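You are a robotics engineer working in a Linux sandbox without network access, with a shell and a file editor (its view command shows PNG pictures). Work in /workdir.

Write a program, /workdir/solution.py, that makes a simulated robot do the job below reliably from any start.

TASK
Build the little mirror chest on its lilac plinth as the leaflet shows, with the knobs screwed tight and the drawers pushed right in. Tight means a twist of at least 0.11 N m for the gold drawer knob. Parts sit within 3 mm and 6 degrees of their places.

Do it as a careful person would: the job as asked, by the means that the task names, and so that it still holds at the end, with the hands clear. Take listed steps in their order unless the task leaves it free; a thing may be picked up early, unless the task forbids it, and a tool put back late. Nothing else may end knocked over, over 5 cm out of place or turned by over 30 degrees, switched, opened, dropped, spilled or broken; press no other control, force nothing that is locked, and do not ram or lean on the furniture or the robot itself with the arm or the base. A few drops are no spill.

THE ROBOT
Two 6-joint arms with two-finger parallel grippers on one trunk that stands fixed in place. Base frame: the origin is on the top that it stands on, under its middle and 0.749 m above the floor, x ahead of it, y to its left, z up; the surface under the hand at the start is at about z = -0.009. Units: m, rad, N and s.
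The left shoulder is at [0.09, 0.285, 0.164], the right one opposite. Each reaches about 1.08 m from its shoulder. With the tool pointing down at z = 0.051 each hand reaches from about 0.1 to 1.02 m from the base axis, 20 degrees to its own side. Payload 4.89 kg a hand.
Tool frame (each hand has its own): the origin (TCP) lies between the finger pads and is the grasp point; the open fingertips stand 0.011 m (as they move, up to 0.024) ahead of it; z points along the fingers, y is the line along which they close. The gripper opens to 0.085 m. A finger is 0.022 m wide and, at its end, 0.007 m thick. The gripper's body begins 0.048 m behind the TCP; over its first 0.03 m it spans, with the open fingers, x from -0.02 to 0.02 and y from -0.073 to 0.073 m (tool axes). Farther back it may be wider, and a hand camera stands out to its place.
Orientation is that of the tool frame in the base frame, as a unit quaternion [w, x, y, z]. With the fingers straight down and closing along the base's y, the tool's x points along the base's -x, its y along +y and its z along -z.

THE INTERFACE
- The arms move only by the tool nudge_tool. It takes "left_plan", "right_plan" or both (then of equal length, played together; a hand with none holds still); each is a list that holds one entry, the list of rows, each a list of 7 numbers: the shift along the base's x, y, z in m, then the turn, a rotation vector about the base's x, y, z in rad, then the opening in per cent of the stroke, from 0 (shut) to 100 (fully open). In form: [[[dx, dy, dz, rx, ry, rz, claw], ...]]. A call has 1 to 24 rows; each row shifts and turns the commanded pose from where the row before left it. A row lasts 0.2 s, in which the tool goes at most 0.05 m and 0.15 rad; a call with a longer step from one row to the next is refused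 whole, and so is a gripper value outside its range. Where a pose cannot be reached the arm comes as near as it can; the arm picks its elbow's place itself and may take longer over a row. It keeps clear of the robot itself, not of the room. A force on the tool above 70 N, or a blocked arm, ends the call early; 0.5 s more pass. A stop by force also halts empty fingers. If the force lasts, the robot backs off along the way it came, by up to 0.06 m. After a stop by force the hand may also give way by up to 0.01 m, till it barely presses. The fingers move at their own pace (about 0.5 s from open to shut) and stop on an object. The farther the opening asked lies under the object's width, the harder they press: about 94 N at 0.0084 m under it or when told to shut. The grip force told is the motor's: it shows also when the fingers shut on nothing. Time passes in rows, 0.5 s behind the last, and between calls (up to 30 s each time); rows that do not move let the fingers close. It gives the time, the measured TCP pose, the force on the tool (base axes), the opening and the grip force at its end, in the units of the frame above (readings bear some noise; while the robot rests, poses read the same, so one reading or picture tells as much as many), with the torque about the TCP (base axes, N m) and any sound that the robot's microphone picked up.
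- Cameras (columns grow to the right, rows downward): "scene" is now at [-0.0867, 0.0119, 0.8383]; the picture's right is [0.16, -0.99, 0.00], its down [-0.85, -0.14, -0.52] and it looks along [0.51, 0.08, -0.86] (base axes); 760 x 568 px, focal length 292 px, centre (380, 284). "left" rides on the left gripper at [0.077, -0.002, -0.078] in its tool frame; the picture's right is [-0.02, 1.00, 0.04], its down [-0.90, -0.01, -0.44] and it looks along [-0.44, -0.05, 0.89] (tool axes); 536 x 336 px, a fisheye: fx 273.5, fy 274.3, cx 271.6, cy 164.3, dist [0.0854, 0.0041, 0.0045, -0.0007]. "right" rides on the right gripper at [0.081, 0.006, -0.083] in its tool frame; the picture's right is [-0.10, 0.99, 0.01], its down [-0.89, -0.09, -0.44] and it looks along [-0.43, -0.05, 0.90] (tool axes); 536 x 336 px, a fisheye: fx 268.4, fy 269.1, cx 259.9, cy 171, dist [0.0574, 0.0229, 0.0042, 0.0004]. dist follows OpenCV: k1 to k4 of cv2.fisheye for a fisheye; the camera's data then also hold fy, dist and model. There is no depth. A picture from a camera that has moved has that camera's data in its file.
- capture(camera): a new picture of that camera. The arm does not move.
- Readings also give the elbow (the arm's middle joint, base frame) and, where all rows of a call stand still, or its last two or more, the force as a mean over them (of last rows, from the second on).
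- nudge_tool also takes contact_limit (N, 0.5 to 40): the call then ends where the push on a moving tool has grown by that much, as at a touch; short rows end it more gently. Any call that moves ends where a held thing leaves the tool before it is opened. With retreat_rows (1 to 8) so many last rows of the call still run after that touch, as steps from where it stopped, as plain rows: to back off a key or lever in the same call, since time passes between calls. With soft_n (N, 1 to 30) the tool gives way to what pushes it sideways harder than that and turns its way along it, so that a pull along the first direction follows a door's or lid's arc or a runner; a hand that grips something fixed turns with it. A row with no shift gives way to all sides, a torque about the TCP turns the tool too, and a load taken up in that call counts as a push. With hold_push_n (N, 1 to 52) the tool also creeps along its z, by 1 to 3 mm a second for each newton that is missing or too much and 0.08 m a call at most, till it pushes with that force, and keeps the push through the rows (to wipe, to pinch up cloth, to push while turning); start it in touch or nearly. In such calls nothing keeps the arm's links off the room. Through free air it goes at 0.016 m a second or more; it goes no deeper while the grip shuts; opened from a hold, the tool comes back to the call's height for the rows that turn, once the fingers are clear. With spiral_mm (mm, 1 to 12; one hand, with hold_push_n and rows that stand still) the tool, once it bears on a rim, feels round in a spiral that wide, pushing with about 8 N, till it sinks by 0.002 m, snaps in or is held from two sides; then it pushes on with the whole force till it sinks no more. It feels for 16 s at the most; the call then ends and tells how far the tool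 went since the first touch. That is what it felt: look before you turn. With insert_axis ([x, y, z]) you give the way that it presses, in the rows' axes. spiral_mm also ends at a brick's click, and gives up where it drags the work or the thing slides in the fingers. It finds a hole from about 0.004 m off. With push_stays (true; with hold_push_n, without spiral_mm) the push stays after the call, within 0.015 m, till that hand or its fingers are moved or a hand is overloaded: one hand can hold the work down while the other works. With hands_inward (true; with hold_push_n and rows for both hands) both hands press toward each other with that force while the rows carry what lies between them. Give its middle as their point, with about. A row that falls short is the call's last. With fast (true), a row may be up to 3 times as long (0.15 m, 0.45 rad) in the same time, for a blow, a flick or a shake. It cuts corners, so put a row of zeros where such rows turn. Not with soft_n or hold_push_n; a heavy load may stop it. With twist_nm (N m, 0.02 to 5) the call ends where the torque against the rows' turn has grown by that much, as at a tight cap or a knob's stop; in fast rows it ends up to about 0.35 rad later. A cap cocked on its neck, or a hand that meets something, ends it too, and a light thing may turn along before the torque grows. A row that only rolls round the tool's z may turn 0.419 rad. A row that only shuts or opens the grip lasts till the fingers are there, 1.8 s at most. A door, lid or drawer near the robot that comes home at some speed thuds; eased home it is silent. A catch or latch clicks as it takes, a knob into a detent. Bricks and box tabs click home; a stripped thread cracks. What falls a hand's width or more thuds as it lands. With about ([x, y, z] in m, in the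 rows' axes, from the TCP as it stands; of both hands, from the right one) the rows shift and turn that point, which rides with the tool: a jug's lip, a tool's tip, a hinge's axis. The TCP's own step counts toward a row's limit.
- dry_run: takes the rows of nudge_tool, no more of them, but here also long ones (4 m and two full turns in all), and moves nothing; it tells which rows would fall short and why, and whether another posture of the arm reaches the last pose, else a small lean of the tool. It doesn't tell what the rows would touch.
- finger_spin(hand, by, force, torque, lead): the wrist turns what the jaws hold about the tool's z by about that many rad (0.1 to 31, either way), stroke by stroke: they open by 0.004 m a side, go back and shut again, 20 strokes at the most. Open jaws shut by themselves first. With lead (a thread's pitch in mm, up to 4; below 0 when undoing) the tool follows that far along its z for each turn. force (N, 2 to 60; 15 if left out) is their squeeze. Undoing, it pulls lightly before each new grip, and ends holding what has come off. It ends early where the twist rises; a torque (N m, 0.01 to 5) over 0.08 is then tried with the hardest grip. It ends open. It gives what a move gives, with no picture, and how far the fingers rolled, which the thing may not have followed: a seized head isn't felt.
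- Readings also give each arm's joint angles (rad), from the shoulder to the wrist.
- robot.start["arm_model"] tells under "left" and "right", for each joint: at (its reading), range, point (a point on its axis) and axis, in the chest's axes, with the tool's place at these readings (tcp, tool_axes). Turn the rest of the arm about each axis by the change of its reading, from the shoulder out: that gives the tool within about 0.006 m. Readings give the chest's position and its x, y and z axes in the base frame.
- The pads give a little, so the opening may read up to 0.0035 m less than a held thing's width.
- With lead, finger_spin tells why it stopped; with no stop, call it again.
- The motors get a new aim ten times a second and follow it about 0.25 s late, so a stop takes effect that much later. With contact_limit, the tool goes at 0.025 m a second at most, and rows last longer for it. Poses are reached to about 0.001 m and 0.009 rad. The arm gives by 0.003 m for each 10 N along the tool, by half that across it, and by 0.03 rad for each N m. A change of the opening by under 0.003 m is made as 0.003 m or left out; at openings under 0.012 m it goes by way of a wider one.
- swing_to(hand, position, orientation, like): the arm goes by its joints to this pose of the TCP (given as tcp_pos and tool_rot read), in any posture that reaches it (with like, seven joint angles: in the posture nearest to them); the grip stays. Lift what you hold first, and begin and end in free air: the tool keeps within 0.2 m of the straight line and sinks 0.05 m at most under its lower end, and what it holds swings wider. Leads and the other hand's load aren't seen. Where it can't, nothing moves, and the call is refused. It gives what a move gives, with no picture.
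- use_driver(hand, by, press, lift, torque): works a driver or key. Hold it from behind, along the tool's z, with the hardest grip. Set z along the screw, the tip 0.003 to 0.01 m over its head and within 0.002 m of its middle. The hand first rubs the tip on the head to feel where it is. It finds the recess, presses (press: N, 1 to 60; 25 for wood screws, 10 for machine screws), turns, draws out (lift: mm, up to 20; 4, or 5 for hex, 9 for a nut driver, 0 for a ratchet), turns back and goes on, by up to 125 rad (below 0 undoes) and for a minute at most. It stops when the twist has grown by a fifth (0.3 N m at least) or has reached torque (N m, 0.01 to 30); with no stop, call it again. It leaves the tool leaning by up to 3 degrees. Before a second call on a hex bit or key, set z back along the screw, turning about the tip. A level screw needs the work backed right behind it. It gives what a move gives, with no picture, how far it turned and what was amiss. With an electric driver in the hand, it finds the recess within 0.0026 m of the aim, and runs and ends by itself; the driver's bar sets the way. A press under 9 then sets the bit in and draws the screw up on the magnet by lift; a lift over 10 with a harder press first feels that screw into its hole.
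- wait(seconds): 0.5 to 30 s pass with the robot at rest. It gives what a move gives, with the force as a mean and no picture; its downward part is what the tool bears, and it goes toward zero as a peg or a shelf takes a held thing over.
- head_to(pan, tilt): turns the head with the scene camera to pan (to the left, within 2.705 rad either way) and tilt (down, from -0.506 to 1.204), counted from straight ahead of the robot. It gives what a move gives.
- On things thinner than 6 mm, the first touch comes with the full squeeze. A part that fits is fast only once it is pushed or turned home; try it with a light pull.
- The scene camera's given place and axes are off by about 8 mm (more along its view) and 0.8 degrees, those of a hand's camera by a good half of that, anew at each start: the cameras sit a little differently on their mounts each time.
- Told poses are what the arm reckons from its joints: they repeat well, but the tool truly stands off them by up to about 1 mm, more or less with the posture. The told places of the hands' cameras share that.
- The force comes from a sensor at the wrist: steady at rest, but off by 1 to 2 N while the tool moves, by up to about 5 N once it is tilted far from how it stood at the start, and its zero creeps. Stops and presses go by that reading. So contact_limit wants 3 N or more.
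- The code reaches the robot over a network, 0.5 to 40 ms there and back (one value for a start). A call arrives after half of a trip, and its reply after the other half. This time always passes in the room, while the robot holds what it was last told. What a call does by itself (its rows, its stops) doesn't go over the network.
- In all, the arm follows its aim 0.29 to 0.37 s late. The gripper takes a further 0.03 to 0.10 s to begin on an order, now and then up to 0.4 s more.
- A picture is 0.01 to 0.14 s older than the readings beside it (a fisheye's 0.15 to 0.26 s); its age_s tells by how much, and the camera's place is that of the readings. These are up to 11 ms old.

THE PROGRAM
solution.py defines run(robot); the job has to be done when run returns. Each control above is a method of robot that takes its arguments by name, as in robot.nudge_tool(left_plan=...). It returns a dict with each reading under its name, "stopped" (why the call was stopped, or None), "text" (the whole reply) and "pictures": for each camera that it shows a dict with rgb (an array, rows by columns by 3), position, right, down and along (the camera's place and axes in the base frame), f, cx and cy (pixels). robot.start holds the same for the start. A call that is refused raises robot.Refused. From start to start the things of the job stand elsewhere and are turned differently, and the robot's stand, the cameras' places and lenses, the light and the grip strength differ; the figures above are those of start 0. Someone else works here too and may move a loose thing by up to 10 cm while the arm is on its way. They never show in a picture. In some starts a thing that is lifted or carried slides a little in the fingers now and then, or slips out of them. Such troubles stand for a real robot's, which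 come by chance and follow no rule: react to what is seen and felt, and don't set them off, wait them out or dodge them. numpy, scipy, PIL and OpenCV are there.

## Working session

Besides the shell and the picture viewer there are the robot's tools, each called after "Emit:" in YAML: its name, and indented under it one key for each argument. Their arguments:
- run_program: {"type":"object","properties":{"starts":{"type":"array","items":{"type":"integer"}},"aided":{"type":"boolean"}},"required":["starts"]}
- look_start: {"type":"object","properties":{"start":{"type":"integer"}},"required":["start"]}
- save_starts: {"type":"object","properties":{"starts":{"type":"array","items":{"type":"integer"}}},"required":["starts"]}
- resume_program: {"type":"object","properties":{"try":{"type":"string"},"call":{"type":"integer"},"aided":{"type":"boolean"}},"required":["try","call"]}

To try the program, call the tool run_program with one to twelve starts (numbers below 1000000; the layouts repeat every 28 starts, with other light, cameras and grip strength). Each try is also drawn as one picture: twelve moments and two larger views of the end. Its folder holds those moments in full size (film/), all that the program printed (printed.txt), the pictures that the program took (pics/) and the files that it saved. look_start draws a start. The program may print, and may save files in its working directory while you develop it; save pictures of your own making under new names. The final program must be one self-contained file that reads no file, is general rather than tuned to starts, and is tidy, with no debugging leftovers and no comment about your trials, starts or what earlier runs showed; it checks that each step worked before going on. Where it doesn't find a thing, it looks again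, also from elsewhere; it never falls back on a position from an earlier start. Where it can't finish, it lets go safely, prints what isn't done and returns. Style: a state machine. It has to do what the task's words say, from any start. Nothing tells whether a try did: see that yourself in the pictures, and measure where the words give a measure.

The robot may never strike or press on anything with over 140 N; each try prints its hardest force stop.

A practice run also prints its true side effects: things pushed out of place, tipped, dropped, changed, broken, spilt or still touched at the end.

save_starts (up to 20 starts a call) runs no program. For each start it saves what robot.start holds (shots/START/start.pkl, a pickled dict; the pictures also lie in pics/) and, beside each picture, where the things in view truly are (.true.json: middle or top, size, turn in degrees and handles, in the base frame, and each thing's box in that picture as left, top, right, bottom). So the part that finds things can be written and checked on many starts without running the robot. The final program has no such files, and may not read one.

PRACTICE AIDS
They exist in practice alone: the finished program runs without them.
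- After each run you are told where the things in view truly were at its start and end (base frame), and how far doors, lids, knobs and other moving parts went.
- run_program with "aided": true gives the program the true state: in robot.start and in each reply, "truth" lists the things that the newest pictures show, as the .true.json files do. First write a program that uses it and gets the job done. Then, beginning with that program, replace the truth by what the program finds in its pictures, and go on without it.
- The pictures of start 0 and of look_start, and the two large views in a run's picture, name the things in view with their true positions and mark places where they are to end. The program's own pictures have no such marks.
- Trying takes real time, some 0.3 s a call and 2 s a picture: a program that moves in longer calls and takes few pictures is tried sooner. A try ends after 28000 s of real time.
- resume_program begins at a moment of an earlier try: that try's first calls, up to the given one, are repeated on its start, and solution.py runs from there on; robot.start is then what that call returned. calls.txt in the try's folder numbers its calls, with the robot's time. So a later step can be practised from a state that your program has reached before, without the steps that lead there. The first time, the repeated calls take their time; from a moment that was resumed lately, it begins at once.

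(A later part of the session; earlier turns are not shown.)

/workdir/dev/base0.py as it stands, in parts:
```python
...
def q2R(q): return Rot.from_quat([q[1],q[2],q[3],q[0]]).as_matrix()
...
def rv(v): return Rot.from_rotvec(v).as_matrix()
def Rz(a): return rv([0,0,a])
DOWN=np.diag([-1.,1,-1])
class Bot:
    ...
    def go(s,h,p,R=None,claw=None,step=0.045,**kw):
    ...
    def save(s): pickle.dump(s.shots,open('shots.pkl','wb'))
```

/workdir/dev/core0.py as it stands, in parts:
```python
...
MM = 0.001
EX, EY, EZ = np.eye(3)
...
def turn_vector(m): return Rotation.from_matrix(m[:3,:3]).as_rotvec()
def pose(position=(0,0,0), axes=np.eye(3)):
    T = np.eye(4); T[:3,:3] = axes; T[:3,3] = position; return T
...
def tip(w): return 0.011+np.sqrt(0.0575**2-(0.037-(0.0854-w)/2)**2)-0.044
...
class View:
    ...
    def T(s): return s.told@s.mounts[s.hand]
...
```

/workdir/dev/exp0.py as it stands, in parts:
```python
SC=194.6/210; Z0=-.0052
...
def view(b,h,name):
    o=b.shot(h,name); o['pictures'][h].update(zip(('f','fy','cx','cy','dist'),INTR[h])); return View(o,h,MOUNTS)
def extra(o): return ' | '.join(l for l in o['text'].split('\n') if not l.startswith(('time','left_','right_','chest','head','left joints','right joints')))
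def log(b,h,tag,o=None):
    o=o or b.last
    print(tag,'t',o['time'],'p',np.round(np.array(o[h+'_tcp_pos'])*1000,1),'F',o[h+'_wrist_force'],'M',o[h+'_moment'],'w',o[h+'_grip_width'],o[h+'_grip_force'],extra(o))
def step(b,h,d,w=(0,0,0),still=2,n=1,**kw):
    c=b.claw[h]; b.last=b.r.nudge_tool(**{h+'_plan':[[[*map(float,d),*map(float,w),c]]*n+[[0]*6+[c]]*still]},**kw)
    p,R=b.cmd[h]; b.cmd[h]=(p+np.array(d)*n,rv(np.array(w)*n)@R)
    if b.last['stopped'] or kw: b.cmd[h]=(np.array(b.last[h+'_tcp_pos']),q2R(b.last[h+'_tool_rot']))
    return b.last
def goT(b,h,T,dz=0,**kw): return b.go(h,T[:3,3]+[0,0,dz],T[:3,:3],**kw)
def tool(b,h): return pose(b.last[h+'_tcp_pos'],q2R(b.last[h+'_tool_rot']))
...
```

Emit:
run_program:
  starts: [2]
  aided: true

```text
start 2: the program crashed; ended at 132 s after 106 calls; force stops 0; side effects: none; picture: runs/009_start2/film.png
truly, at the start (base frame, m): lilac chest plinth middle [0.326, 0.119, 0.002], turned -90.0 degrees; short chest wall middle [0.299, 0.434, 0.026], turned 95.0 degrees; short chest wall middle [0.304, 0.383, 0.026], turned 95.0 degrees; short chest wall middle [0.309, 0.331, 0.026], turned 95.0 degrees; short chest wall middle [0.314, 0.279, 0.026], turned 95.0 degrees; long chest wall middle [0.382, 0.364, 0.026], turned 95.0 degrees; lilac chest top middle [0.515, 0.45, 0.007], turned 175.0 degrees; floral chest drawer middle [0.322, -0.08, 0.032], turned 87.0 degrees; floral chest drawer middle [0.316, -0.153, 0.032], turned -71.0 degrees; floral chest drawer middle [0.216, -0.277, 0.032], turned -4.0 degrees; grooved mirror post middle [0.45, -0.023, 0.042], turned -113.0 degrees; grooved mirror post middle [0.397, -0.201, 0.042], turned -12.0 degrees; acrylic mirror pane middle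 [0.423, -0.112, 0.033], turned 74.0 degrees; lilac heart rail middle [0.451, 0.295, 0.014], turned 92.0 degrees; gold drawer knob middle [0.173, 0.051, 0.003], turned 168.0 degrees; gold drawer knob middle [0.253, -0.135, 0.003], turned -154.0 degrees
truly, at the end (base frame, m): lilac chest plinth middle [0.326, 0.119, 0.002], turned -90.0 degrees; short chest wall middle [0.299, 0.434, 0.026], turned 95.0 degrees; short chest wall middle [0.304, 0.383, 0.026], turned 95.0 degrees; short chest wall middle [0.309, 0.331, 0.026], turned 95.0 degrees; short chest wall middle [0.314, 0.279, 0.026], turned 95.0 degrees; long chest wall middle [0.382, 0.364, 0.026], turned 95.0 degrees; lilac chest top middle [0.515, 0.45, 0.007], turned 175.0 degrees; floral chest drawer middle [0.348, -0.125, 0.032], turned 62.0 degrees; floral chest drawer middle [0.311, -0.172, 0.032], turned -86.0 degrees; floral chest drawer middle [0.216, -0.277, 0.032], turned -4.0 degrees; grooved mirror post middle [0.45, -0.023, 0.042], turned -113.0 degrees; grooved mirror post middle [0.397, -0.201, 0.042], turned -12.0 degrees; acrylic mirror pane middle [0.423, -0.112, 0.033], turned 74.0 degrees; lilac heart rail middle [0.451, 0.295, 0.014], turned 92.0 degrees; gold drawer knob middle [0.348, -0.125, 0.075], turned -82.0 degrees; gold drawer knob middle [0.253, -0.135, 0.003], turned -154.0 degrees
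0195 52.9 
 tighten yaw 3.06 t 109.0 p [ 350.2 -120.4   95.1] F [0.8, 5.9, 26.4] M [-0.22, -0.24, 0.06] w 0.0195 52.3 
 tighten yaw 3.06 t 110.3 p [ 350.4 -121.8   95. ] F [0.6, 5.7, 26.5] M [-0.19, -0.24, 0.06] w 0.0195 52.7 
 tighten yaw 3.07 t 111.5 p [ 351.2 -123.4   93.9] F [1.7, 4.3, 24.2] M [-0.16, -0.25, 0.1] w 0.0192 53.1 
 tighten yaw 3.06 t 112.7 p [ 352.1 -125.1   94.2] F [1.4, 4.5, 25.2] M [-0.19, -0.36, 0.08] w 0.0192 53.1 
 tighten yaw 3.06 t 113.9 p [ 352.5 -126.7   94. ] F [1.9, 5.6, 26.7] M [-0.17, -0.28, 0.09] w 0.0189 52.4 
 tighten yaw 3.07 t 115.1 p [ 352.7 -127.2   93.9] F [1.1, 4.8, 24.8] M [-0.2, -0.31, 0.05] w 0.0189 52.5 
 tighten yaw 3.06 t 116.3 p [ 353.  -129.    93.9] F [1.2, 5.0, 25.4] M [-0.12, -0.26, 0.05] w 0.0189 52.7 
 tighten yaw 3.06 t 117.6 p [ 353.9 -130.4   93.7] F [1.9, 5.2, 24.8] M [-0.1, -0.4, 0.05] w 0.0189 52.4 
 tighten yaw 3.06 t 118.8 p [ 354.5 -131.8   94. ] F [2.4, 5.4, 25.2] M [-0.07, -0.22, 0.09] w 0.0189 52.2 
 tighten yaw 3.06 t 120.0 p [ 354.8 -132.9   94. ] F [1.4, 5.5, 25.1] M [-0.02, -0.23, 0.06] w 0.0189 52.2 
 tighten yaw 3.06 t 121.2 p [ 355.2 -134.4   94.1] F [1.5, 5.4, 25.1] M [-0.01, -0.17, 0.04] w 0.0189 52.5 
short right [ 0.3216 -0.0797  0.1503] [ 0.3303 -0.1023  0.15  ]
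short right [ 0.253  -0.135   0.1742] [ 0.3092 -0.1137  0.1569]
short right [ 0.253  -0.135   0.0242] [ 0.3091 -0.1147  0.1559]
   servo [ -56.2   -20.3  -131.83] [ -162.8    13.5 -1665.8]
Traceback (most recent call last):
  File "solution.py", line 276, in run
    goT(b,h,G,.15,claw=45); servo(b,h,G); log(b,h,'at'); b.claw[h]=0; step(b,h,(0,0,0)); log(b,h,'grip'); goT(b,h,G,.15)
                            ~~~~~^^^^^^^
  File "solution.py", line 270, in servo
    step(b,h,d,w)
    ~~~~^^^^^^^^^
  File "solution.py", line 255, in step
    c=b.claw[h]; b.last=b.r.nudge_tool(**{h+'_plan':[[[*map(float,d),*map(float,w),c]]*n+[[0]*6+[c]]*still]},**kw)
                        ~~~~~~~~~~~~~~^^^^^^^^^^^^^^^^^^^^^^^^^^^^^^^^^^^^^^^^^^^^^^^^^^^^^^^^^^^^^^^^^^^^^^^^^^^^
Refused: row 1 steps farther than a row can; nothing moved
```

```bash
cd /workdir; cut -c1-250 runs/009_start2/printed.txt | sed 's/, /,/g; s/  */ /g' | head -125
```

```text
 servo [ 0.43 -0.45 -0.23] [1.1 1.7 1.7]
 servo [ 0.53 -0.45 0.77] [1.1 1.7 1.7]
 servo [-0.77 0.75 -0.63] [1.1 1.7 1.7]
at t 11.7 p [172.5 51.2 24.5] F [0.1,0.4,0.4] M [-0.05,-0.01,0.04] w 0.0384 0.0 
grip t 13.1 p [172.5 51.3 24.1] F [0.1,-0.1,0.2] M [0.03,0.0,0.03] w 0.0192 53.1 
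 servo [ 0.68 -0.77 0.41] [ 2.3 -3.8 1.7]
 servo [-0.12 0.43 0.31] [1.6 6.1 1.7]
 servo [-0.32 -0.87 -0.59] [-7.7 -4.6 -7.2]
hover t 22.0 p [321.1 -80. 99.8] F [0.3,0.3,-0.3] M [-0.01,0.07,0.04] w 0.0192 52.8 
stud top at tcp z 0.0983076307146521 face at 0.09089429738131877
 in t 24.8 p [321.1 -80. 98.7] F [0.1,-0.2,0.3] M [0.06,0.03,0.04] w 0.0192 52.6 
 in t 26.0 p [320.9 -80. 97.5] F [0.2,0.4,0.3] M [-0.01,0.03,0.03] w 0.0192 52.7 
 in t 27.2 p [320.9 -79.9 96.5] F [0.1,-0.1,-0.1] M [0.04,0.01,0.04] w 0.0192 52.7 
 in t 28.4 p [320.9 -79.9 96.6] F [0.1,0.2,0.2] M [0.0,0.02,0.04] w 0.0192 53.1 
 in t 29.7 p [321.1 -79.9 96.3] F [0.1,-0.3,3.3] M [0.03,0.06,0.04] w 0.0192 52.3 
 in t 30.9 p [321.1 -79.9 96.3] F [-0.6,-0.5,6.1] M [-0.02,0.06,0.04] w 0.0192 52.2 
 turn 1 yaw -0.40 t 33.9 p [321.4 -79.8 96.1] F [-0.9,-0.8,6.3] M [0.0,0.03,0.05] w 0.0192 52.8 
 turn 2 yaw 0.60 t 36.9 p [321.7 -80.2 96.1] F [-0.7,-0.5,5.9] M [-0.05,0.03,0.03] w 0.0192 52.1 
 turn 3 yaw 1.60 t 39.9 p [321.7 -80.3 95.9] F [-0.9,-0.2,5.7] M [-0.04,0.03,0.04] w 0.0192 53.0 
 turn 4 yaw 2.60 t 43.0 p [321.4 -79.6 95.5] F [-1.0,0.0,5.6] M [-0.09,0.03,0.03] w 0.0192 52.6 
 turn 5 yaw 3.06 t 49.5 p [322.9 -81.8 94.9] F [-1.5,1.7,7.8] M [-0.08,-0.07,0.03] w 0.0189 52.6 right hand out of reach,approached as far as the arm can: row 1 (row 1: joint 6 at its end (1 is at the shoulder); short by 0.001 m and 0.087 rad)
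 turn 6 yaw 3.06 t 50.3 p [323.7 -82.8 95. ] F [-1.0,1.4,7.3] M [-0.12,0.0,0.04] w 0.0189 53.3 right hand out of reach,approached as far as the arm can: row 1 (row 1: joint 6 at its end (1 is at the shoulder); short by 0.001 m and 0.087 rad)
 turn 7 yaw 3.06 t 51.1 p [324.6 -84.4 94.8] F [-0.9,2.1,7.9] M [-0.08,-0.06,0.05] w 0.0189 52.7 right hand out of reach,approached as far as the arm can: row 1 (row 1: joint 6 at its end (1 is at the shoulder); short by 0.001 m and 0.087 rad)
 turn 8 yaw 3.06 t 51.9 p [325.2 -85.3 94.9] F [-0.9,2.3,8.2] M [-0.1,-0.09,0.03] w 0.0189 53.1 right hand out of reach,approached as far as the arm can: row 1 (row 1: joint 6 at its end (1 is at the shoulder); short by 0.001 m and 0.087 rad)
 turn 9 yaw 3.06 t 58.0 p [327. -86.9 95.2] F [-1.2,0.9,5.5] M [-0.04,0.0,0.01] w 0.0192 52.7 right hand out of reach,approached as far as the arm can: row 1 (row 1: joint 6 at its end (1 is at the shoulder); short by 0.001 m and 0.087 rad)
 turn 10 yaw 3.06 t 58.8 p [327.4 -88.5 95.3] F [-1.0,1.7,5.7] M [-0.06,-0.1,0.03] w 0.0192 52.7 right hand out of reach,approached as far as the arm can: row 1 (row 1: joint 6 at its end (1 is at the shoulder); short by 0.001 m and 0.087 rad)
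 turn 11 yaw 3.06 t 59.6 p [328.2 -89.8 95.3] F [-0.6,2.0,5.5] M [-0.1,-0.14,0.04] w 0.0192 52.2 right hand out of reach,approached as far as the arm can: row 1 (row 1: joint 6 at its end (1 is at the shoulder); short by 0.001 m and 0.087 rad)
 turn 12 yaw 3.06 t 60.5 p [328.5 -90.9 95.2] F [-0.5,1.8,5.5] M [-0.1,-0.1,0.03] w 0.0192 52.4 right hand out of reach,approached as far as the arm can: row 1 (row 1: joint 6 at its end (1 is at the shoulder); short by 0.001 m and 0.087 rad)
 turn 13 yaw 3.06 t 66.6 p [329.9 -92.3 95.6] F [-1.3,1.3,6.1] M [-0.17,-0.03,0.01] w 0.0192 52.9 right hand out of reach,approached as far as the arm can: row 1 (row 1: joint 6 at its end (1 is at the shoulder); short by 0.001 m and 0.087 rad)
 turn 14 yaw 3.06 t 67.4 p [331.4 -94.3 95.9] F [-1.0,1.8,5.7] M [-0.13,-0.09,0.03] w 0.0192 52.8 right hand out of reach,approached as far as the arm can: row 1 (row 1: joint 6 at its end (1 is at the shoulder); short by 0.001 m and 0.087 rad)
 turn 15 yaw 3.06 t 68.2 p [332.1 -95. 96. ] F [-0.9,2.3,7.9] M [-0.17,-0.02,0.03] w 0.0192 53.0 right hand out of reach,approached as far as the arm can: row 1 (row 1: joint 6 at its end (1 is at the shoulder); short by 0.001 m and 0.087 rad)
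 turn 16 yaw 3.06 t 69.0 p [333. -96.9 96. ] F [-0.3,1.4,8.2] M [-0.17,-0.18,0.04] w 0.0192 52.2 right hand out of reach,approached as far as the arm can: row 1 (row 1: joint 6 at its end (1 is at the shoulder); short by 0.001 m and 0.087 rad)
 turn 17 yaw 3.06 t 75.1 p [334.1 -98.8 96.3] F [-1.1,0.9,5.1] M [-0.16,0.02,0.0] w 0.0192 53.1 right hand out of reach,approached as far as the arm can: row 1 (row 1: joint 6 at its end (1 is at the shoulder); short by 0.001 m and 0.087 rad)
 turn 18 yaw 3.07 t 75.9 p [335.2 -99.8 96.2] F [-0.3,0.9,4.7] M [-0.14,-0.09,-0.01] w 0.0192 52.9 right hand out of reach,approached as far as the arm can: row 1 (row 1: joint 6 at its end (1 is at the shoulder); short by 0.001 m and 0.087 rad
 turn 19 yaw 3.06 t 76.8 p [ 335.8 -100.5 96.5] F [-0.5,1.1,5.6] M [-0.15,-0.07,0.01] w 0.0192 52.7 right hand out of reach,approached as far as the arm can: row 1 (row 1: joint 6 at its end (1 is at the shoulder); short by 0.001 m and 0.087 r
 turn 20 yaw 3.06 t 77.6 p [ 336.8 -101.7 96.7] F [-0.4,2.2,7.5] M [-0.13,-0.1,0.04] w 0.0192 52.8 right hand out of reach,approached as far as the arm can: row 1 (row 1: joint 6 at its end (1 is at the shoulder); short by 0.001 m and 0.087 ra
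 turn 21 yaw 3.06 t 83.8 p [ 338.6 -104. 96.5] F [-0.4,0.9,5.1] M [-0.11,-0.07,0.05] w 0.0195 52.3 right hand out of reach,approached as far as the arm can: row 1 (row 1: joint 6 at its end (1 is at the shoulder); short by 0.001 m and 0.087 r
 turn 22 yaw 3.06 t 84.6 p [ 338.9 -105.2 96.2] F [-0.6,1.3,5.5] M [-0.05,0.01,0.04] w 0.0195 53.1 right hand out of reach,approached as far as the arm can: row 1 (row 1: joint 6 at its end (1 is at the shoulder); short by 0.001 m and 0.087 ra
 turn 23 yaw 3.06 t 85.4 p [ 339.3 -106.6 96.5] F [0.0,0.8,5.2] M [-0.16,-0.07,0.02] w 0.0195 53.2 right hand out of reach,approached as far as the arm can: row 1 (row 1: joint 6 at its end (1 is at the shoulder); short by 0.001 m and 0.087 ra
 turn 24 yaw 3.06 t 86.2 p [ 340.3 -107.7 96.7] F [-1.3,1.4,5.8] M [-0.07,-0.08,0.02] w 0.0195 52.2 right hand out of reach,approached as far as the arm can: row 1 (row 1: joint 6 at its end (1 is at the shoulder); short by 0.001 m and 0.087 r
 turn 25 yaw 3.06 t 92.3 p [ 341.4 -109.6 97.3] F [-0.6,1.3,9.1] M [-0.15,-0.03,0.03] w 0.0192 52.6 right hand out of reach,approached as far as the arm can: row 1 (row 1: joint 6 at its end (1 is at the shoulder); short by 0.001 m and 0.087 r
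 turn 26 yaw 3.06 t 93.2 p [ 341.7 -110.9 97.6] F [-0.9,2.0,8.1] M [-0.17,-0.05,0.02] w 0.0192 52.5 right hand out of reach,approached as far as the arm can: row 1 (row 1: joint 6 at its end (1 is at the shoulder); short by 0.001 m and 0.087 r
 turn 27 yaw 3.06 t 94.0 p [ 343.3 -112.2 97.6] F [-0.9,1.7,8.2] M [-0.06,-0.07,0.04] w 0.0192 53.4 right hand out of reach,approached as far as the arm can: row 1 (row 1: joint 6 at its end (1 is at the shoulder); short by 0.001 m and 0.087 r
 turn 28 yaw 3.06 t 94.8 p [ 343.7 -113.5 97.8] F [-0.6,2.0,8.1] M [-0.13,-0.05,0.02] w 0.0192 52.7 right hand out of reach,approached as far as the arm can: row 1 (row 1: joint 6 at its end (1 is at the shoulder); short by 0.001 m and 0.087 r
 T {'name': 'floral chest drawer','centre': [0.349,-0.11,0.032],'yaw': 61.0,'tilt': 0,'foot_top_z': [-0.005,0.069]}
 T {'name': 'floral chest drawer','centre': [0.316,-0.16,0.032],'yaw': -78.0,'tilt': 0,'foot_top_z': [-0.005,0.069]}
 T {'name': 'floral chest drawer','centre': [0.216,-0.277,0.032],'yaw': -4.0,'tilt': 0,'foot_top_z': [-0.005,0.069]}
 T {'name': 'gold drawer knob','centre': [0.349,-0.11,0.075],'yaw': -87.0,'tilt': 0,'foot_top_z': [0.067,0.083]}
 T {'name': 'gold drawer knob','centre': [0.253,-0.135,0.003],'yaw': -154.0,'tilt': 0,'foot_top_z': [-0.005,0.012]}
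 tighten yaw 3.06 t 103.0 p [ 346.1 -114.6 94.6] F [-2.9,2.2,28.8] M [-0.18,-0.22,0.03] w 0.0195 53.2 
 tighten yaw 3.06 t 104.2 p [ 347.6 -115.5 94.9] F [-1.9,5.0,28.7] M [-0.12,-0.28,0.03] w 0.0195 52.9 
 tighten yaw 3.06 t 105.4 p [ 348.3 -116.6 94.8] F [-0.9,5.2,28.7] M [-0.11,-0.31,0.08] w 0.0195 53.4 
 tighten yaw 3.06 t 106.6 p [ 348.9 -117.3 95. ] F [-1.1,5.0,28.1] M [-0.08,-0.35,0.07] w 0.0195 52.4 
 tighten yaw 3.06 t 107.8 p [ 350.1 -119.5 94.8] F [-0.7,5.2,27.6] M [-0.12,-0.29,0.06] w 0.0195 52.9 
 tighten yaw 3.06 t 109.0 p [ 350.2 -120.4 95.1] F [0.8,5.9,26.4] M [-0.22,-0.24,0.06] w 0.0195 52.3 
 tighten yaw 3.06 t 110.3 p [ 350.4 -121.8 95. ] F [0.6,5.7,26.5] M [-0.19,-0.24,0.06] w 0.0195 52.7 
 tighten yaw 3.07 t 111.5 p [ 351.2 -123.4 93.9] F [1.7,4.3,24.2] M [-0.16,-0.25,0.1] w 0.0192 53.1 
 tighten yaw 3.06 t 112.7 p [ 352.1 -125.1 94.2] F [1.4,4.5,25.2] M [-0.19,-0.36,0.08] w 0.0192 53.1 
 tighten yaw 3.06 t 113.9 p [ 352.5 -126.7 94. ] F [1.9,5.6,26.7] M [-0.17,-0.28,0.09] w 0.0189 52.4 
 tighten yaw 3.07 t 115.1 p [ 352.7 -127.2 93.9] F [1.1,4.8,24.8] M [-0.2,-0.31,0.05] w 0.0189 52.5 
 tighten yaw 3.06 t 116.3 p [ 353. -129. 93.9] F [1.2,5.0,25.4] M [-0.12,-0.26,0.05] w 0.0189 52.7 
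 tighten yaw 3.06 t 117.6 p [ 353.9 -130.4 93.7] F [1.9,5.2,24.8] M [-0.1,-0.4,0.05] w 0.0189 52.4 
 tighten yaw 3.06 t 118.8 p [ 354.5 -131.8 94. ] F [2.4,5.4,25.2] M [-0.07,-0.22,0.09] w 0.0189 52.2 
 tighten yaw 3.06 t 120.0 p [ 354.8 -132.9 94. ] F [1.4,5.5,25.1] M [-0.02,-0.23,0.06] w 0.0189 52.2 
 tighten yaw 3.06 t 121.2 p [ 355.2 -134.4 94.1] F [1.5,5.4,25.1] M [-0.01,-0.17,0.04] w 0.0189 52.5 
short right [ 0.3216 -0.0797 0.1503] [ 0.3303 -0.1023 0.15 ]
short right [ 0.253 -0.135 0.1742] [ 0.3092 -0.1137 0.1569]
short right [ 0.253 -0.135 0.0242] [ 0.3091 -0.1147 0.1559]
 servo [ -56.2 -20.3 -131.83] [ -162.8 13.5 -1665.8]
Traceback (most recent call last):
 File "solution.py",line 276,in run
 goT(b,h,G,.15,claw=45); servo(b,h,G); log(b,h,'at'); b.claw[h]=0; step(b,h,(0,0,0)); log(b,h,'grip'); goT(b,h,G,.15)
 ~~~~~^^^^^^^
 File "solution.py",line 270,in servo
 step(b,h,d,w)
 ~~~~^^^^^^^^^
 File "solution.py",line 255,in step
 c=b.claw[h]; b.last=b.r.nudge_tool(**{h+'_plan':[[[*map(float,d),*map(float,w),c]]*n+[[0]*6+[c]]*still]},**kw)
 ~~~~~~~~~~~~~~^^^^^^^^^^^^^^^^^^^^^^^^^^^^^^^^^^^^^^^^^^^^^^^^^^^^^^^^^^^^^^^^^^^^^^^^^^^^
Refused: row 1 steps farther than a row can; nothing moved
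```

```bash
cd /workdir; cat >> dev/exp0.py <<'EOF'
def rows(b,h,R,**kw):
    c=b.claw[h]; b.last=b.r.nudge_tool(**{h+'_plan':[[[*map(float,r),c] for r in R]]},**kw)
    p,M=b.cmd[h]
    for r in R: p=p+np.array(r[:3]); M=rv(r[3:6])@M
    b.cmd[h]=(p,M)
    if b.last['stopped']: b.cmd[h]=(np.array(b.last[h+'_tcp_pos']),q2R(b.last[h+'_tool_rot']))
Z6=[0]*6
def servo(b,h,T,n=3,ax=EZ,quiet=True):
    b.go(h,T[:3,3]+ax*.004,T[:3,:3]); rows(b,h,[[*-ax*.002,0,0,0]]*2+[Z6])
    for k in range(n):
        E=tool(b,h); d=T[:3,3]-E[:3,3]; w=turn_vector(T[:3,:3]@E[:3,:3].T)
        if not quiet: print('   servo',np.round(d*1000,2),np.round(w*1000,1))
        if np.linalg.norm(d)<.00025 and np.linalg.norm(w)<.003: break
        rows(b,h,[[*(d+ax*.002),*w],[*-ax*.002,0,0,0],Z6])
EOF
cat dev/base0.py dev/core0.py dev/exp0.py > solution.py; cat >> solution.py <<'EOF'
def run(robot):
    b=Bot(robot); h='right'
    b.go('left',[0.35,0.3,0.3])
    b.go(h,[.3,0,.15]); rng=np.random.default_rng(0)
    for amp in(0,.0012,.002,.004,.01):
        E=[];W=[]
        for k in range(10):
            d=rng.normal(0,.0004,3); w=rng.normal(0,.003,3)
            rows(b,h,[[*(d+EZ*amp),*w],[0,0,-amp,0,0,0],Z6]); T=tool(b,h); E.append((T[:3,3]-b.cmd[h][0])*1000); W.append(turn_vector(T[:3,:3]@b.cmd[h][1].T)*1000)
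        print(amp,np.round(np.mean(E,0),2),np.round(np.std(E,0),2),np.round(np.mean(W,0),1),np.round(np.std(W,0),1))
    for kp,D,off in(((.17283,.05105),(.32208-.0005,-.07967),0.0),((.253,-.135),(.31529+.0005,-.1521),.0015)):
        G=pose([*kp,Z0+.005+tip(.019)],Rz(2.4)@DOWN)
        goT(b,h,G,.15,claw=45); servo(b,h,G); b.claw[h]=0; step(b,h,(0,0,0)); goT(b,h,G,.15)
        G=pose([D[0]+off,D[1],G[2,3]+80*SC*MM+.002],G[:3,:3]); goT(b,h,G,.05); servo(b,h,G,quiet=False); view(b,h,'hover'); f0=b.last[h+'_wrist_force'][2]
        print('stud top at tcp z',G[2,3]-.002,'face at',G[2,3]-.002-8*SC*MM)
        for k in range(14):
            step(b,h,(0,0,-.0015))
            if b.last[h+'_wrist_force'][2]-f0>5: break
        log(b,h,' in'); tight=False
        for stroke in range(9):
            step(b,h,(0,0,-.00002),(0,0,-.2),n=20,twist_nm=.06,still=1); log(b,h,' turn %d q6 %.2f'%(stroke,b.last[h+'_joint angles'][6]))
            if b.last['stopped']: break
            b.claw[h]=35; step(b,h,(0,0,0),still=0); step(b,h,(0,0,0),(0,0,.4),n=10,still=0); servo(b,h,pose([*G[:2,3],tool(b,h)[2,3]],G[:3,:3]),n=1); b.claw[h]=0; step(b,h,(0,0,0)); step(b,h,(0,0,-.002))
        if off==0:
            step(b,h,(0,0,-.004),n=3); L=[]
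            for k in range(24):
                if b.last[h+'_joint angles'][6]>2.9: break
                step(b,h,(0,0,0),(0,0,-.05)); L.append((b.last[h+'_joint angles'][6],b.last[h+'_moment'][2],extra(b.last)))
            print(L); log(b,h,'end')
            step(b,h,(0,0,.004),n=3)
        b.claw[h]=45; step(b,h,(0,0,0)); step(b,h,(0,0,.04)); step(b,h,(0,0,0),(0,0,b.last[h+'_joint angles'][6]/10),n=10); view(b,h,'done')
    b.save()
EOF
```

```text
(no output)
```

Emit:
run_program:
  starts: [2]
  aided: true

```text
start 2: the program ran to its end; ended at 345 s after 219 calls; force stops 0; side effects: none; picture: runs/010_start2/film.png
truly, at the start (base frame, m): lilac chest plinth middle [0.326, 0.119, 0.002], turned -90.0 degrees; short chest wall middle [0.299, 0.434, 0.026], turned 95.0 degrees; short chest wall middle [0.304, 0.383, 0.026], turned 95.0 degrees; short chest wall middle [0.309, 0.331, 0.026], turned 95.0 degrees; short chest wall middle [0.314, 0.279, 0.026], turned 95.0 degrees; long chest wall middle [0.382, 0.364, 0.026], turned 95.0 degrees; lilac chest top middle [0.515, 0.45, 0.007], turned 175.0 degrees; floral chest drawer middle [0.322, -0.08, 0.032], turned 87.0 degrees; floral chest drawer middle [0.316, -0.153, 0.032], turned -71.0 degrees; floral chest drawer middle [0.216, -0.277, 0.032], turned -4.0 degrees; grooved mirror post middle [0.45, -0.023, 0.042], turned -113.0 degrees; grooved mirror post middle [0.397, -0.201, 0.042], turned -12.0 degrees; acrylic mirror pane middle [0.423, -0.112, 0.033], turned 74.0 degrees; lilac heart rail middle [0.451, 0.295, 0.014], turned 92.0 degrees; gold drawer knob middle [0.173, 0.051, 0.003], turned 168.0 degrees; gold drawer knob middle [0.253, -0.135, 0.003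], turned -154.0 degrees
truly, at the end (base frame, m): lilac chest plinth middle [0.326, 0.119, 0.002], turned -90.0 degrees; short chest wall middle [0.299, 0.434, 0.026], turned 95.0 degrees; short chest wall middle [0.304, 0.383, 0.026], turned 95.0 degrees; short chest wall middle [0.309, 0.331, 0.026], turned 95.0 degrees; short chest wall middle [0.314, 0.279, 0.026], turned 95.0 degrees; long chest wall middle [0.382, 0.364, 0.026], turned 95.0 degrees; lilac chest top middle [0.515, 0.45, 0.007], turned 175.0 degrees; floral chest drawer middle [0.322, -0.08, 0.032], turned 54.0 degrees; floral chest drawer middle [0.318, -0.152, 0.032], turned 98.0 degrees; floral chest drawer middle [0.216, -0.277, 0.032], turned -4.0 degrees; grooved mirror post middle [0.45, -0.023, 0.042], turned -113.0 degrees; grooved mirror post middle [0.397, -0.201, 0.042], turned -12.0 degrees; acrylic mirror pane middle [0.423, -0.112, 0.033], turned 74.0 degrees; lilac heart rail middle [0.451, 0.295, 0.014], turned 92.0 degrees; gold drawer knob middle [0.322, -0.08, 0.074], turned -100.0 degrees; gold drawer knob middle [0.318, -0.152, 0.073], turned 124.0 degrees
1  95.6] F [-0.9, -0.8, 8.6] M [-0.07, 0.13, 0.03] w 0.0192 52.8 
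 turn 0 q6 2.19 t 99.4 p [321.1 -80.3  95.1] F [-1.0, -0.1, 5.9] M [-0.06, -0.02, 0.03] w 0.0192 52.9 
 turn 1 q6 2.20 t 114.5 p [321.8 -79.9  92.5] F [-1.1, -1.0, 5.3] M [-0.01, 0.0, 0.02] w 0.0189 52.5 
 turn 2 q6 2.20 t 129.7 p [321.9 -79.2  89.9] F [-1.2, -0.5, 5.9] M [-0.01, 0.02, 0.04] w 0.0192 52.9 
 turn 3 q6 2.20 t 146.5 p [322.2 -79.5  87.6] F [0.6, 0.7, 4.7] M [-0.03, -0.01, 0.02] w 0.0192 52.1 
 turn 4 q6 2.20 t 161.2 p [321.7 -79.9  86.1] F [0.6, -1.1, 8.3] M [-0.02, 0.0, 0.07] w 0.0189 52.4 
 turn 5 q6 -1.75 t 172.3 p [322.2 -79.2  86.1] F [-0.2, 0.5, 0.8] M [-0.02, -0.03, 0.02] w 0.0183 52.8 stopped in row 2 (right hand): the torque grew by the amount asked; the commanded pose is now the measured one
[(-1.696, 0.13, ''), (-1.646, 0.14, ''), (-1.599, 0.15, ''), (-1.552, 0.17, ''), (-1.503, 0.14, ''), (-1.449, 0.17, ''), (-1.403, 0.18, ''), (-1.354, 0.16, ''), (-1.306, 0.2, ''), (-1.257, 0.22, ''), (-1.208, 0.2, ''), (-1.155, 0.21, ''), (-1.107, 0.2, ''), (-1.054, 0.23, ''), (-1.005, 0.25, ''), (-0.955, 0.22, ''), (-0.909, 0.21, ''), (-0.86, 0.23, ''), (-0.808, 0.24, ''), (-0.757, 0.22, ''), (-0.705, 0.24, ''), (-0.658, 0.27, ''), (-0.609, 0.23, ''), (-0.559, 0.25, '')]
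end t 203.1 p [324.6 -78.1  86. ] F [-0.1, -0.5, 30.5] M [-0.24, 0.25, 0.25] w 0.0183 53.1 
   servo [-0.31  0.4  -0.19] [0.  0.  1.2]
   servo [-0.21  0.2   0.01] [0.  0.  1.2]
   servo [-0.11 -0.8   0.11] [0.  0.  1.2]
stud top at tcp z 0.0983076307146521 face at 0.09089429738131877
 in t 237.6 p [ 317.5 -152.2   96.2] F [-1.2, -0.4, 5.7] M [-0.01, -0.01, 0.02] w 0.0192 52.4 
 turn 0 q6 2.03 t 243.2 p [ 317.3 -152.5   95.5] F [-0.6, -0.3, 5.3] M [-0.04, 0.06, 0.04] w 0.0192 52.6 
 turn 1 q6 2.04 t 259.6 p [ 317.4 -151.8   93.7] F [-1.0, 0.5, 5.4] M [-0.06, 0.01, 0.03] w 0.0189 52.8 
 turn 2 q6 2.04 t 275.5 p [ 317.9 -151.4   92.5] F [-1.1, 0.0, 5.3] M [-0.05, 0.08, 0.06] w 0.0192 52.7 
 turn 3 q6 2.03 t 292.7 p [ 318.3 -151.6   90.7] F [-1.0, -0.3, 5.7] M [-0.05, 0.06, 0.03] w 0.0189 53.0 
 turn 4 q6 2.04 t 309.2 p [ 317.6 -151.8   88.4] F [-1.6, -0.3, 5.6] M [-0.06, -0.05, 0.02] w 0.0189 53.3 
 turn 5 q6 2.04 t 326.4 p [ 317.9 -151.3   86.6] F [1.2, -0.1, 4.9] M [-0.02, 0.02, 0.02] w 0.0192 52.5 
 turn 6 q6 -1.92 t 337.4 p [ 317.8 -151.7   86.3] F [-0.2, 0.6, 0.5] M [-0.07, -0.02, 0.03] w 0.0189 53.2 stopped in row 2 (right hand): the torque grew by the amount asked; the commanded pose is now the measured one
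```

```bash
cd /workdir; cut -c1-650 runs/010_start2/printed.txt | sed 's/, /,/g; s/  */ /g' | head -22
```

```text
0 [ 0.23 0.55 -0. ] [0.24 0.33 0.33] [ 0.8 0.6 -0.7] [2.5 2. 2.7]
0.0012 [0.17 0.2 0.04] [0.25 0.44 0.42] [0.5 2.2 1.5] [2.8 3. 2.4]
0.002 [0.31 0.82 0.05] [0.34 0.36 0.26] [-3.4 2.6 -1.7] [2.2 2.5 1.9]
0.004 [-0.06 0.55 -0.1 ] [0.24 0.27 0.25] [-0.9 3.1 -0.1] [2.8 2.6 2.3]
0.01 [-0.11 0.5 -0.08] [0.32 0.22 0.25] [-0.8 2. 1.2] [2.6 2.7 2.5]
 servo [ 1.28 -0.27 1.41] [-3. 3.3 -0.6]
 servo [-0.92 0.53 -0.49] [-3. 3.3 -0.6]
 servo [ 0.18 -0.57 0.11] [ 6. -6.6 -0.6]
stud top at tcp z 0.0983076307146521 face at 0.09089429738131877
 in t 93.0 p [321.3 -80.1 95.6] F [-0.9,-0.8,8.6] M [-0.07,0.13,0.03] w 0.0192 52.8 
 turn 0 q6 2.19 t 99.4 p [321.1 -80.3 95.1] F [-1.0,-0.1,5.9] M [-0.06,-0.02,0.03] w 0.0192 52.9 
 turn 1 q6 2.20 t 114.5 p [321.8 -79.9 92.5] F [-1.1,-1.0,5.3] M [-0.01,0.0,0.02] w 0.0189 52.5 
 turn 2 q6 2.20 t 129.7 p [321.9 -79.2 89.9] F [-1.2,-0.5,5.9] M [-0.01,0.02,0.04] w 0.0192 52.9 
 turn 3 q6 2.20 t 146.5 p [322.2 -79.5 87.6] F [0.6,0.7,4.7] M [-0.03,-0.01,0.02] w 0.0192 52.1 
 turn 4 q6 2.20 t 161.2 p [321.7 -79.9 86.1] F [0.6,-1.1,8.3] M [-0.02,0.0,0.07] w 0.0189 52.4 
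 turn 5 q6 -1.75 t 172.3 p [322.2 -79.2 86.1] F [-0.2,0.5,0.8] M [-0.02,-0.03,0.02] w 0.0183 52.8 stopped in row 2 (right hand): the torque grew by the amount asked; the commanded pose is now the measured one
[(-1.696,0.13,''),(-1.646,0.14,''),(-1.599,0.15,''),(-1.552,0.17,''),(-1.503,0.14,''),(-1.449,0.17,''),(-1.403,0.18,''),(-1.354,0.16,''),(-1.306,0.2,''),(-1.257,0.22,''),(-1.208,0.2,''),(-1.155,0.21,''),(-1.107,0.2,''),(-1.054,0.23,''),(-1.005,0.25,''),(-0.955,0.22,''),(-0.909,0.21,''),(-0.86,0.23,''),(-0.808,0.24,''),(-0.757,0.22,''),(-0.705,0.24,''),(-0.658,0.27,''),(-0.609,0.23,''),(-0.559,0.25,'')]
end t 203.1 p [324.6 -78.1 86. ] F [-0.1,-0.5,30.5] M [-0.24,0.25,0.25] w 0.0183 53.1 
 servo [-0.31 0.4 -0.19] [0. 0. 1.2]
 servo [-0.21 0.2 0.01] [0. 0. 1.2]
 servo [-0.11 -0.8 0.11] [0. 0. 1.2]
stud top at tcp z 0.0983076307146521 face at 0.09089429738131877
```

```bash
cd /workdir; ls dev runs src my | head -100; wc -l dev/*.py
```

```text
dev:
ba.py
base0.py
cam0.py
core0.py
exp0.py
meas1.py
meas2.py
meas3.py
meas4.py
mont.py

my:
cal2.pkl
cal23.pkl
cal2b.pkl
cal2c.pkl
m0.png
m1.png
m2.png
v.png

runs:
003_start2
004_start2
005_start23
006_start2
007_start2
008_start2
009_start2
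010_start2

src:
   70 dev/ba.py
   45 dev/base0.py
   10 dev/cam0.py
  198 dev/core0.py
   35 dev/exp0.py
   15 dev/meas1.py
   24 dev/meas2.py
   31 dev/meas3.py
   21 dev/meas4.py
   15 dev/mont.py
  464 total
```

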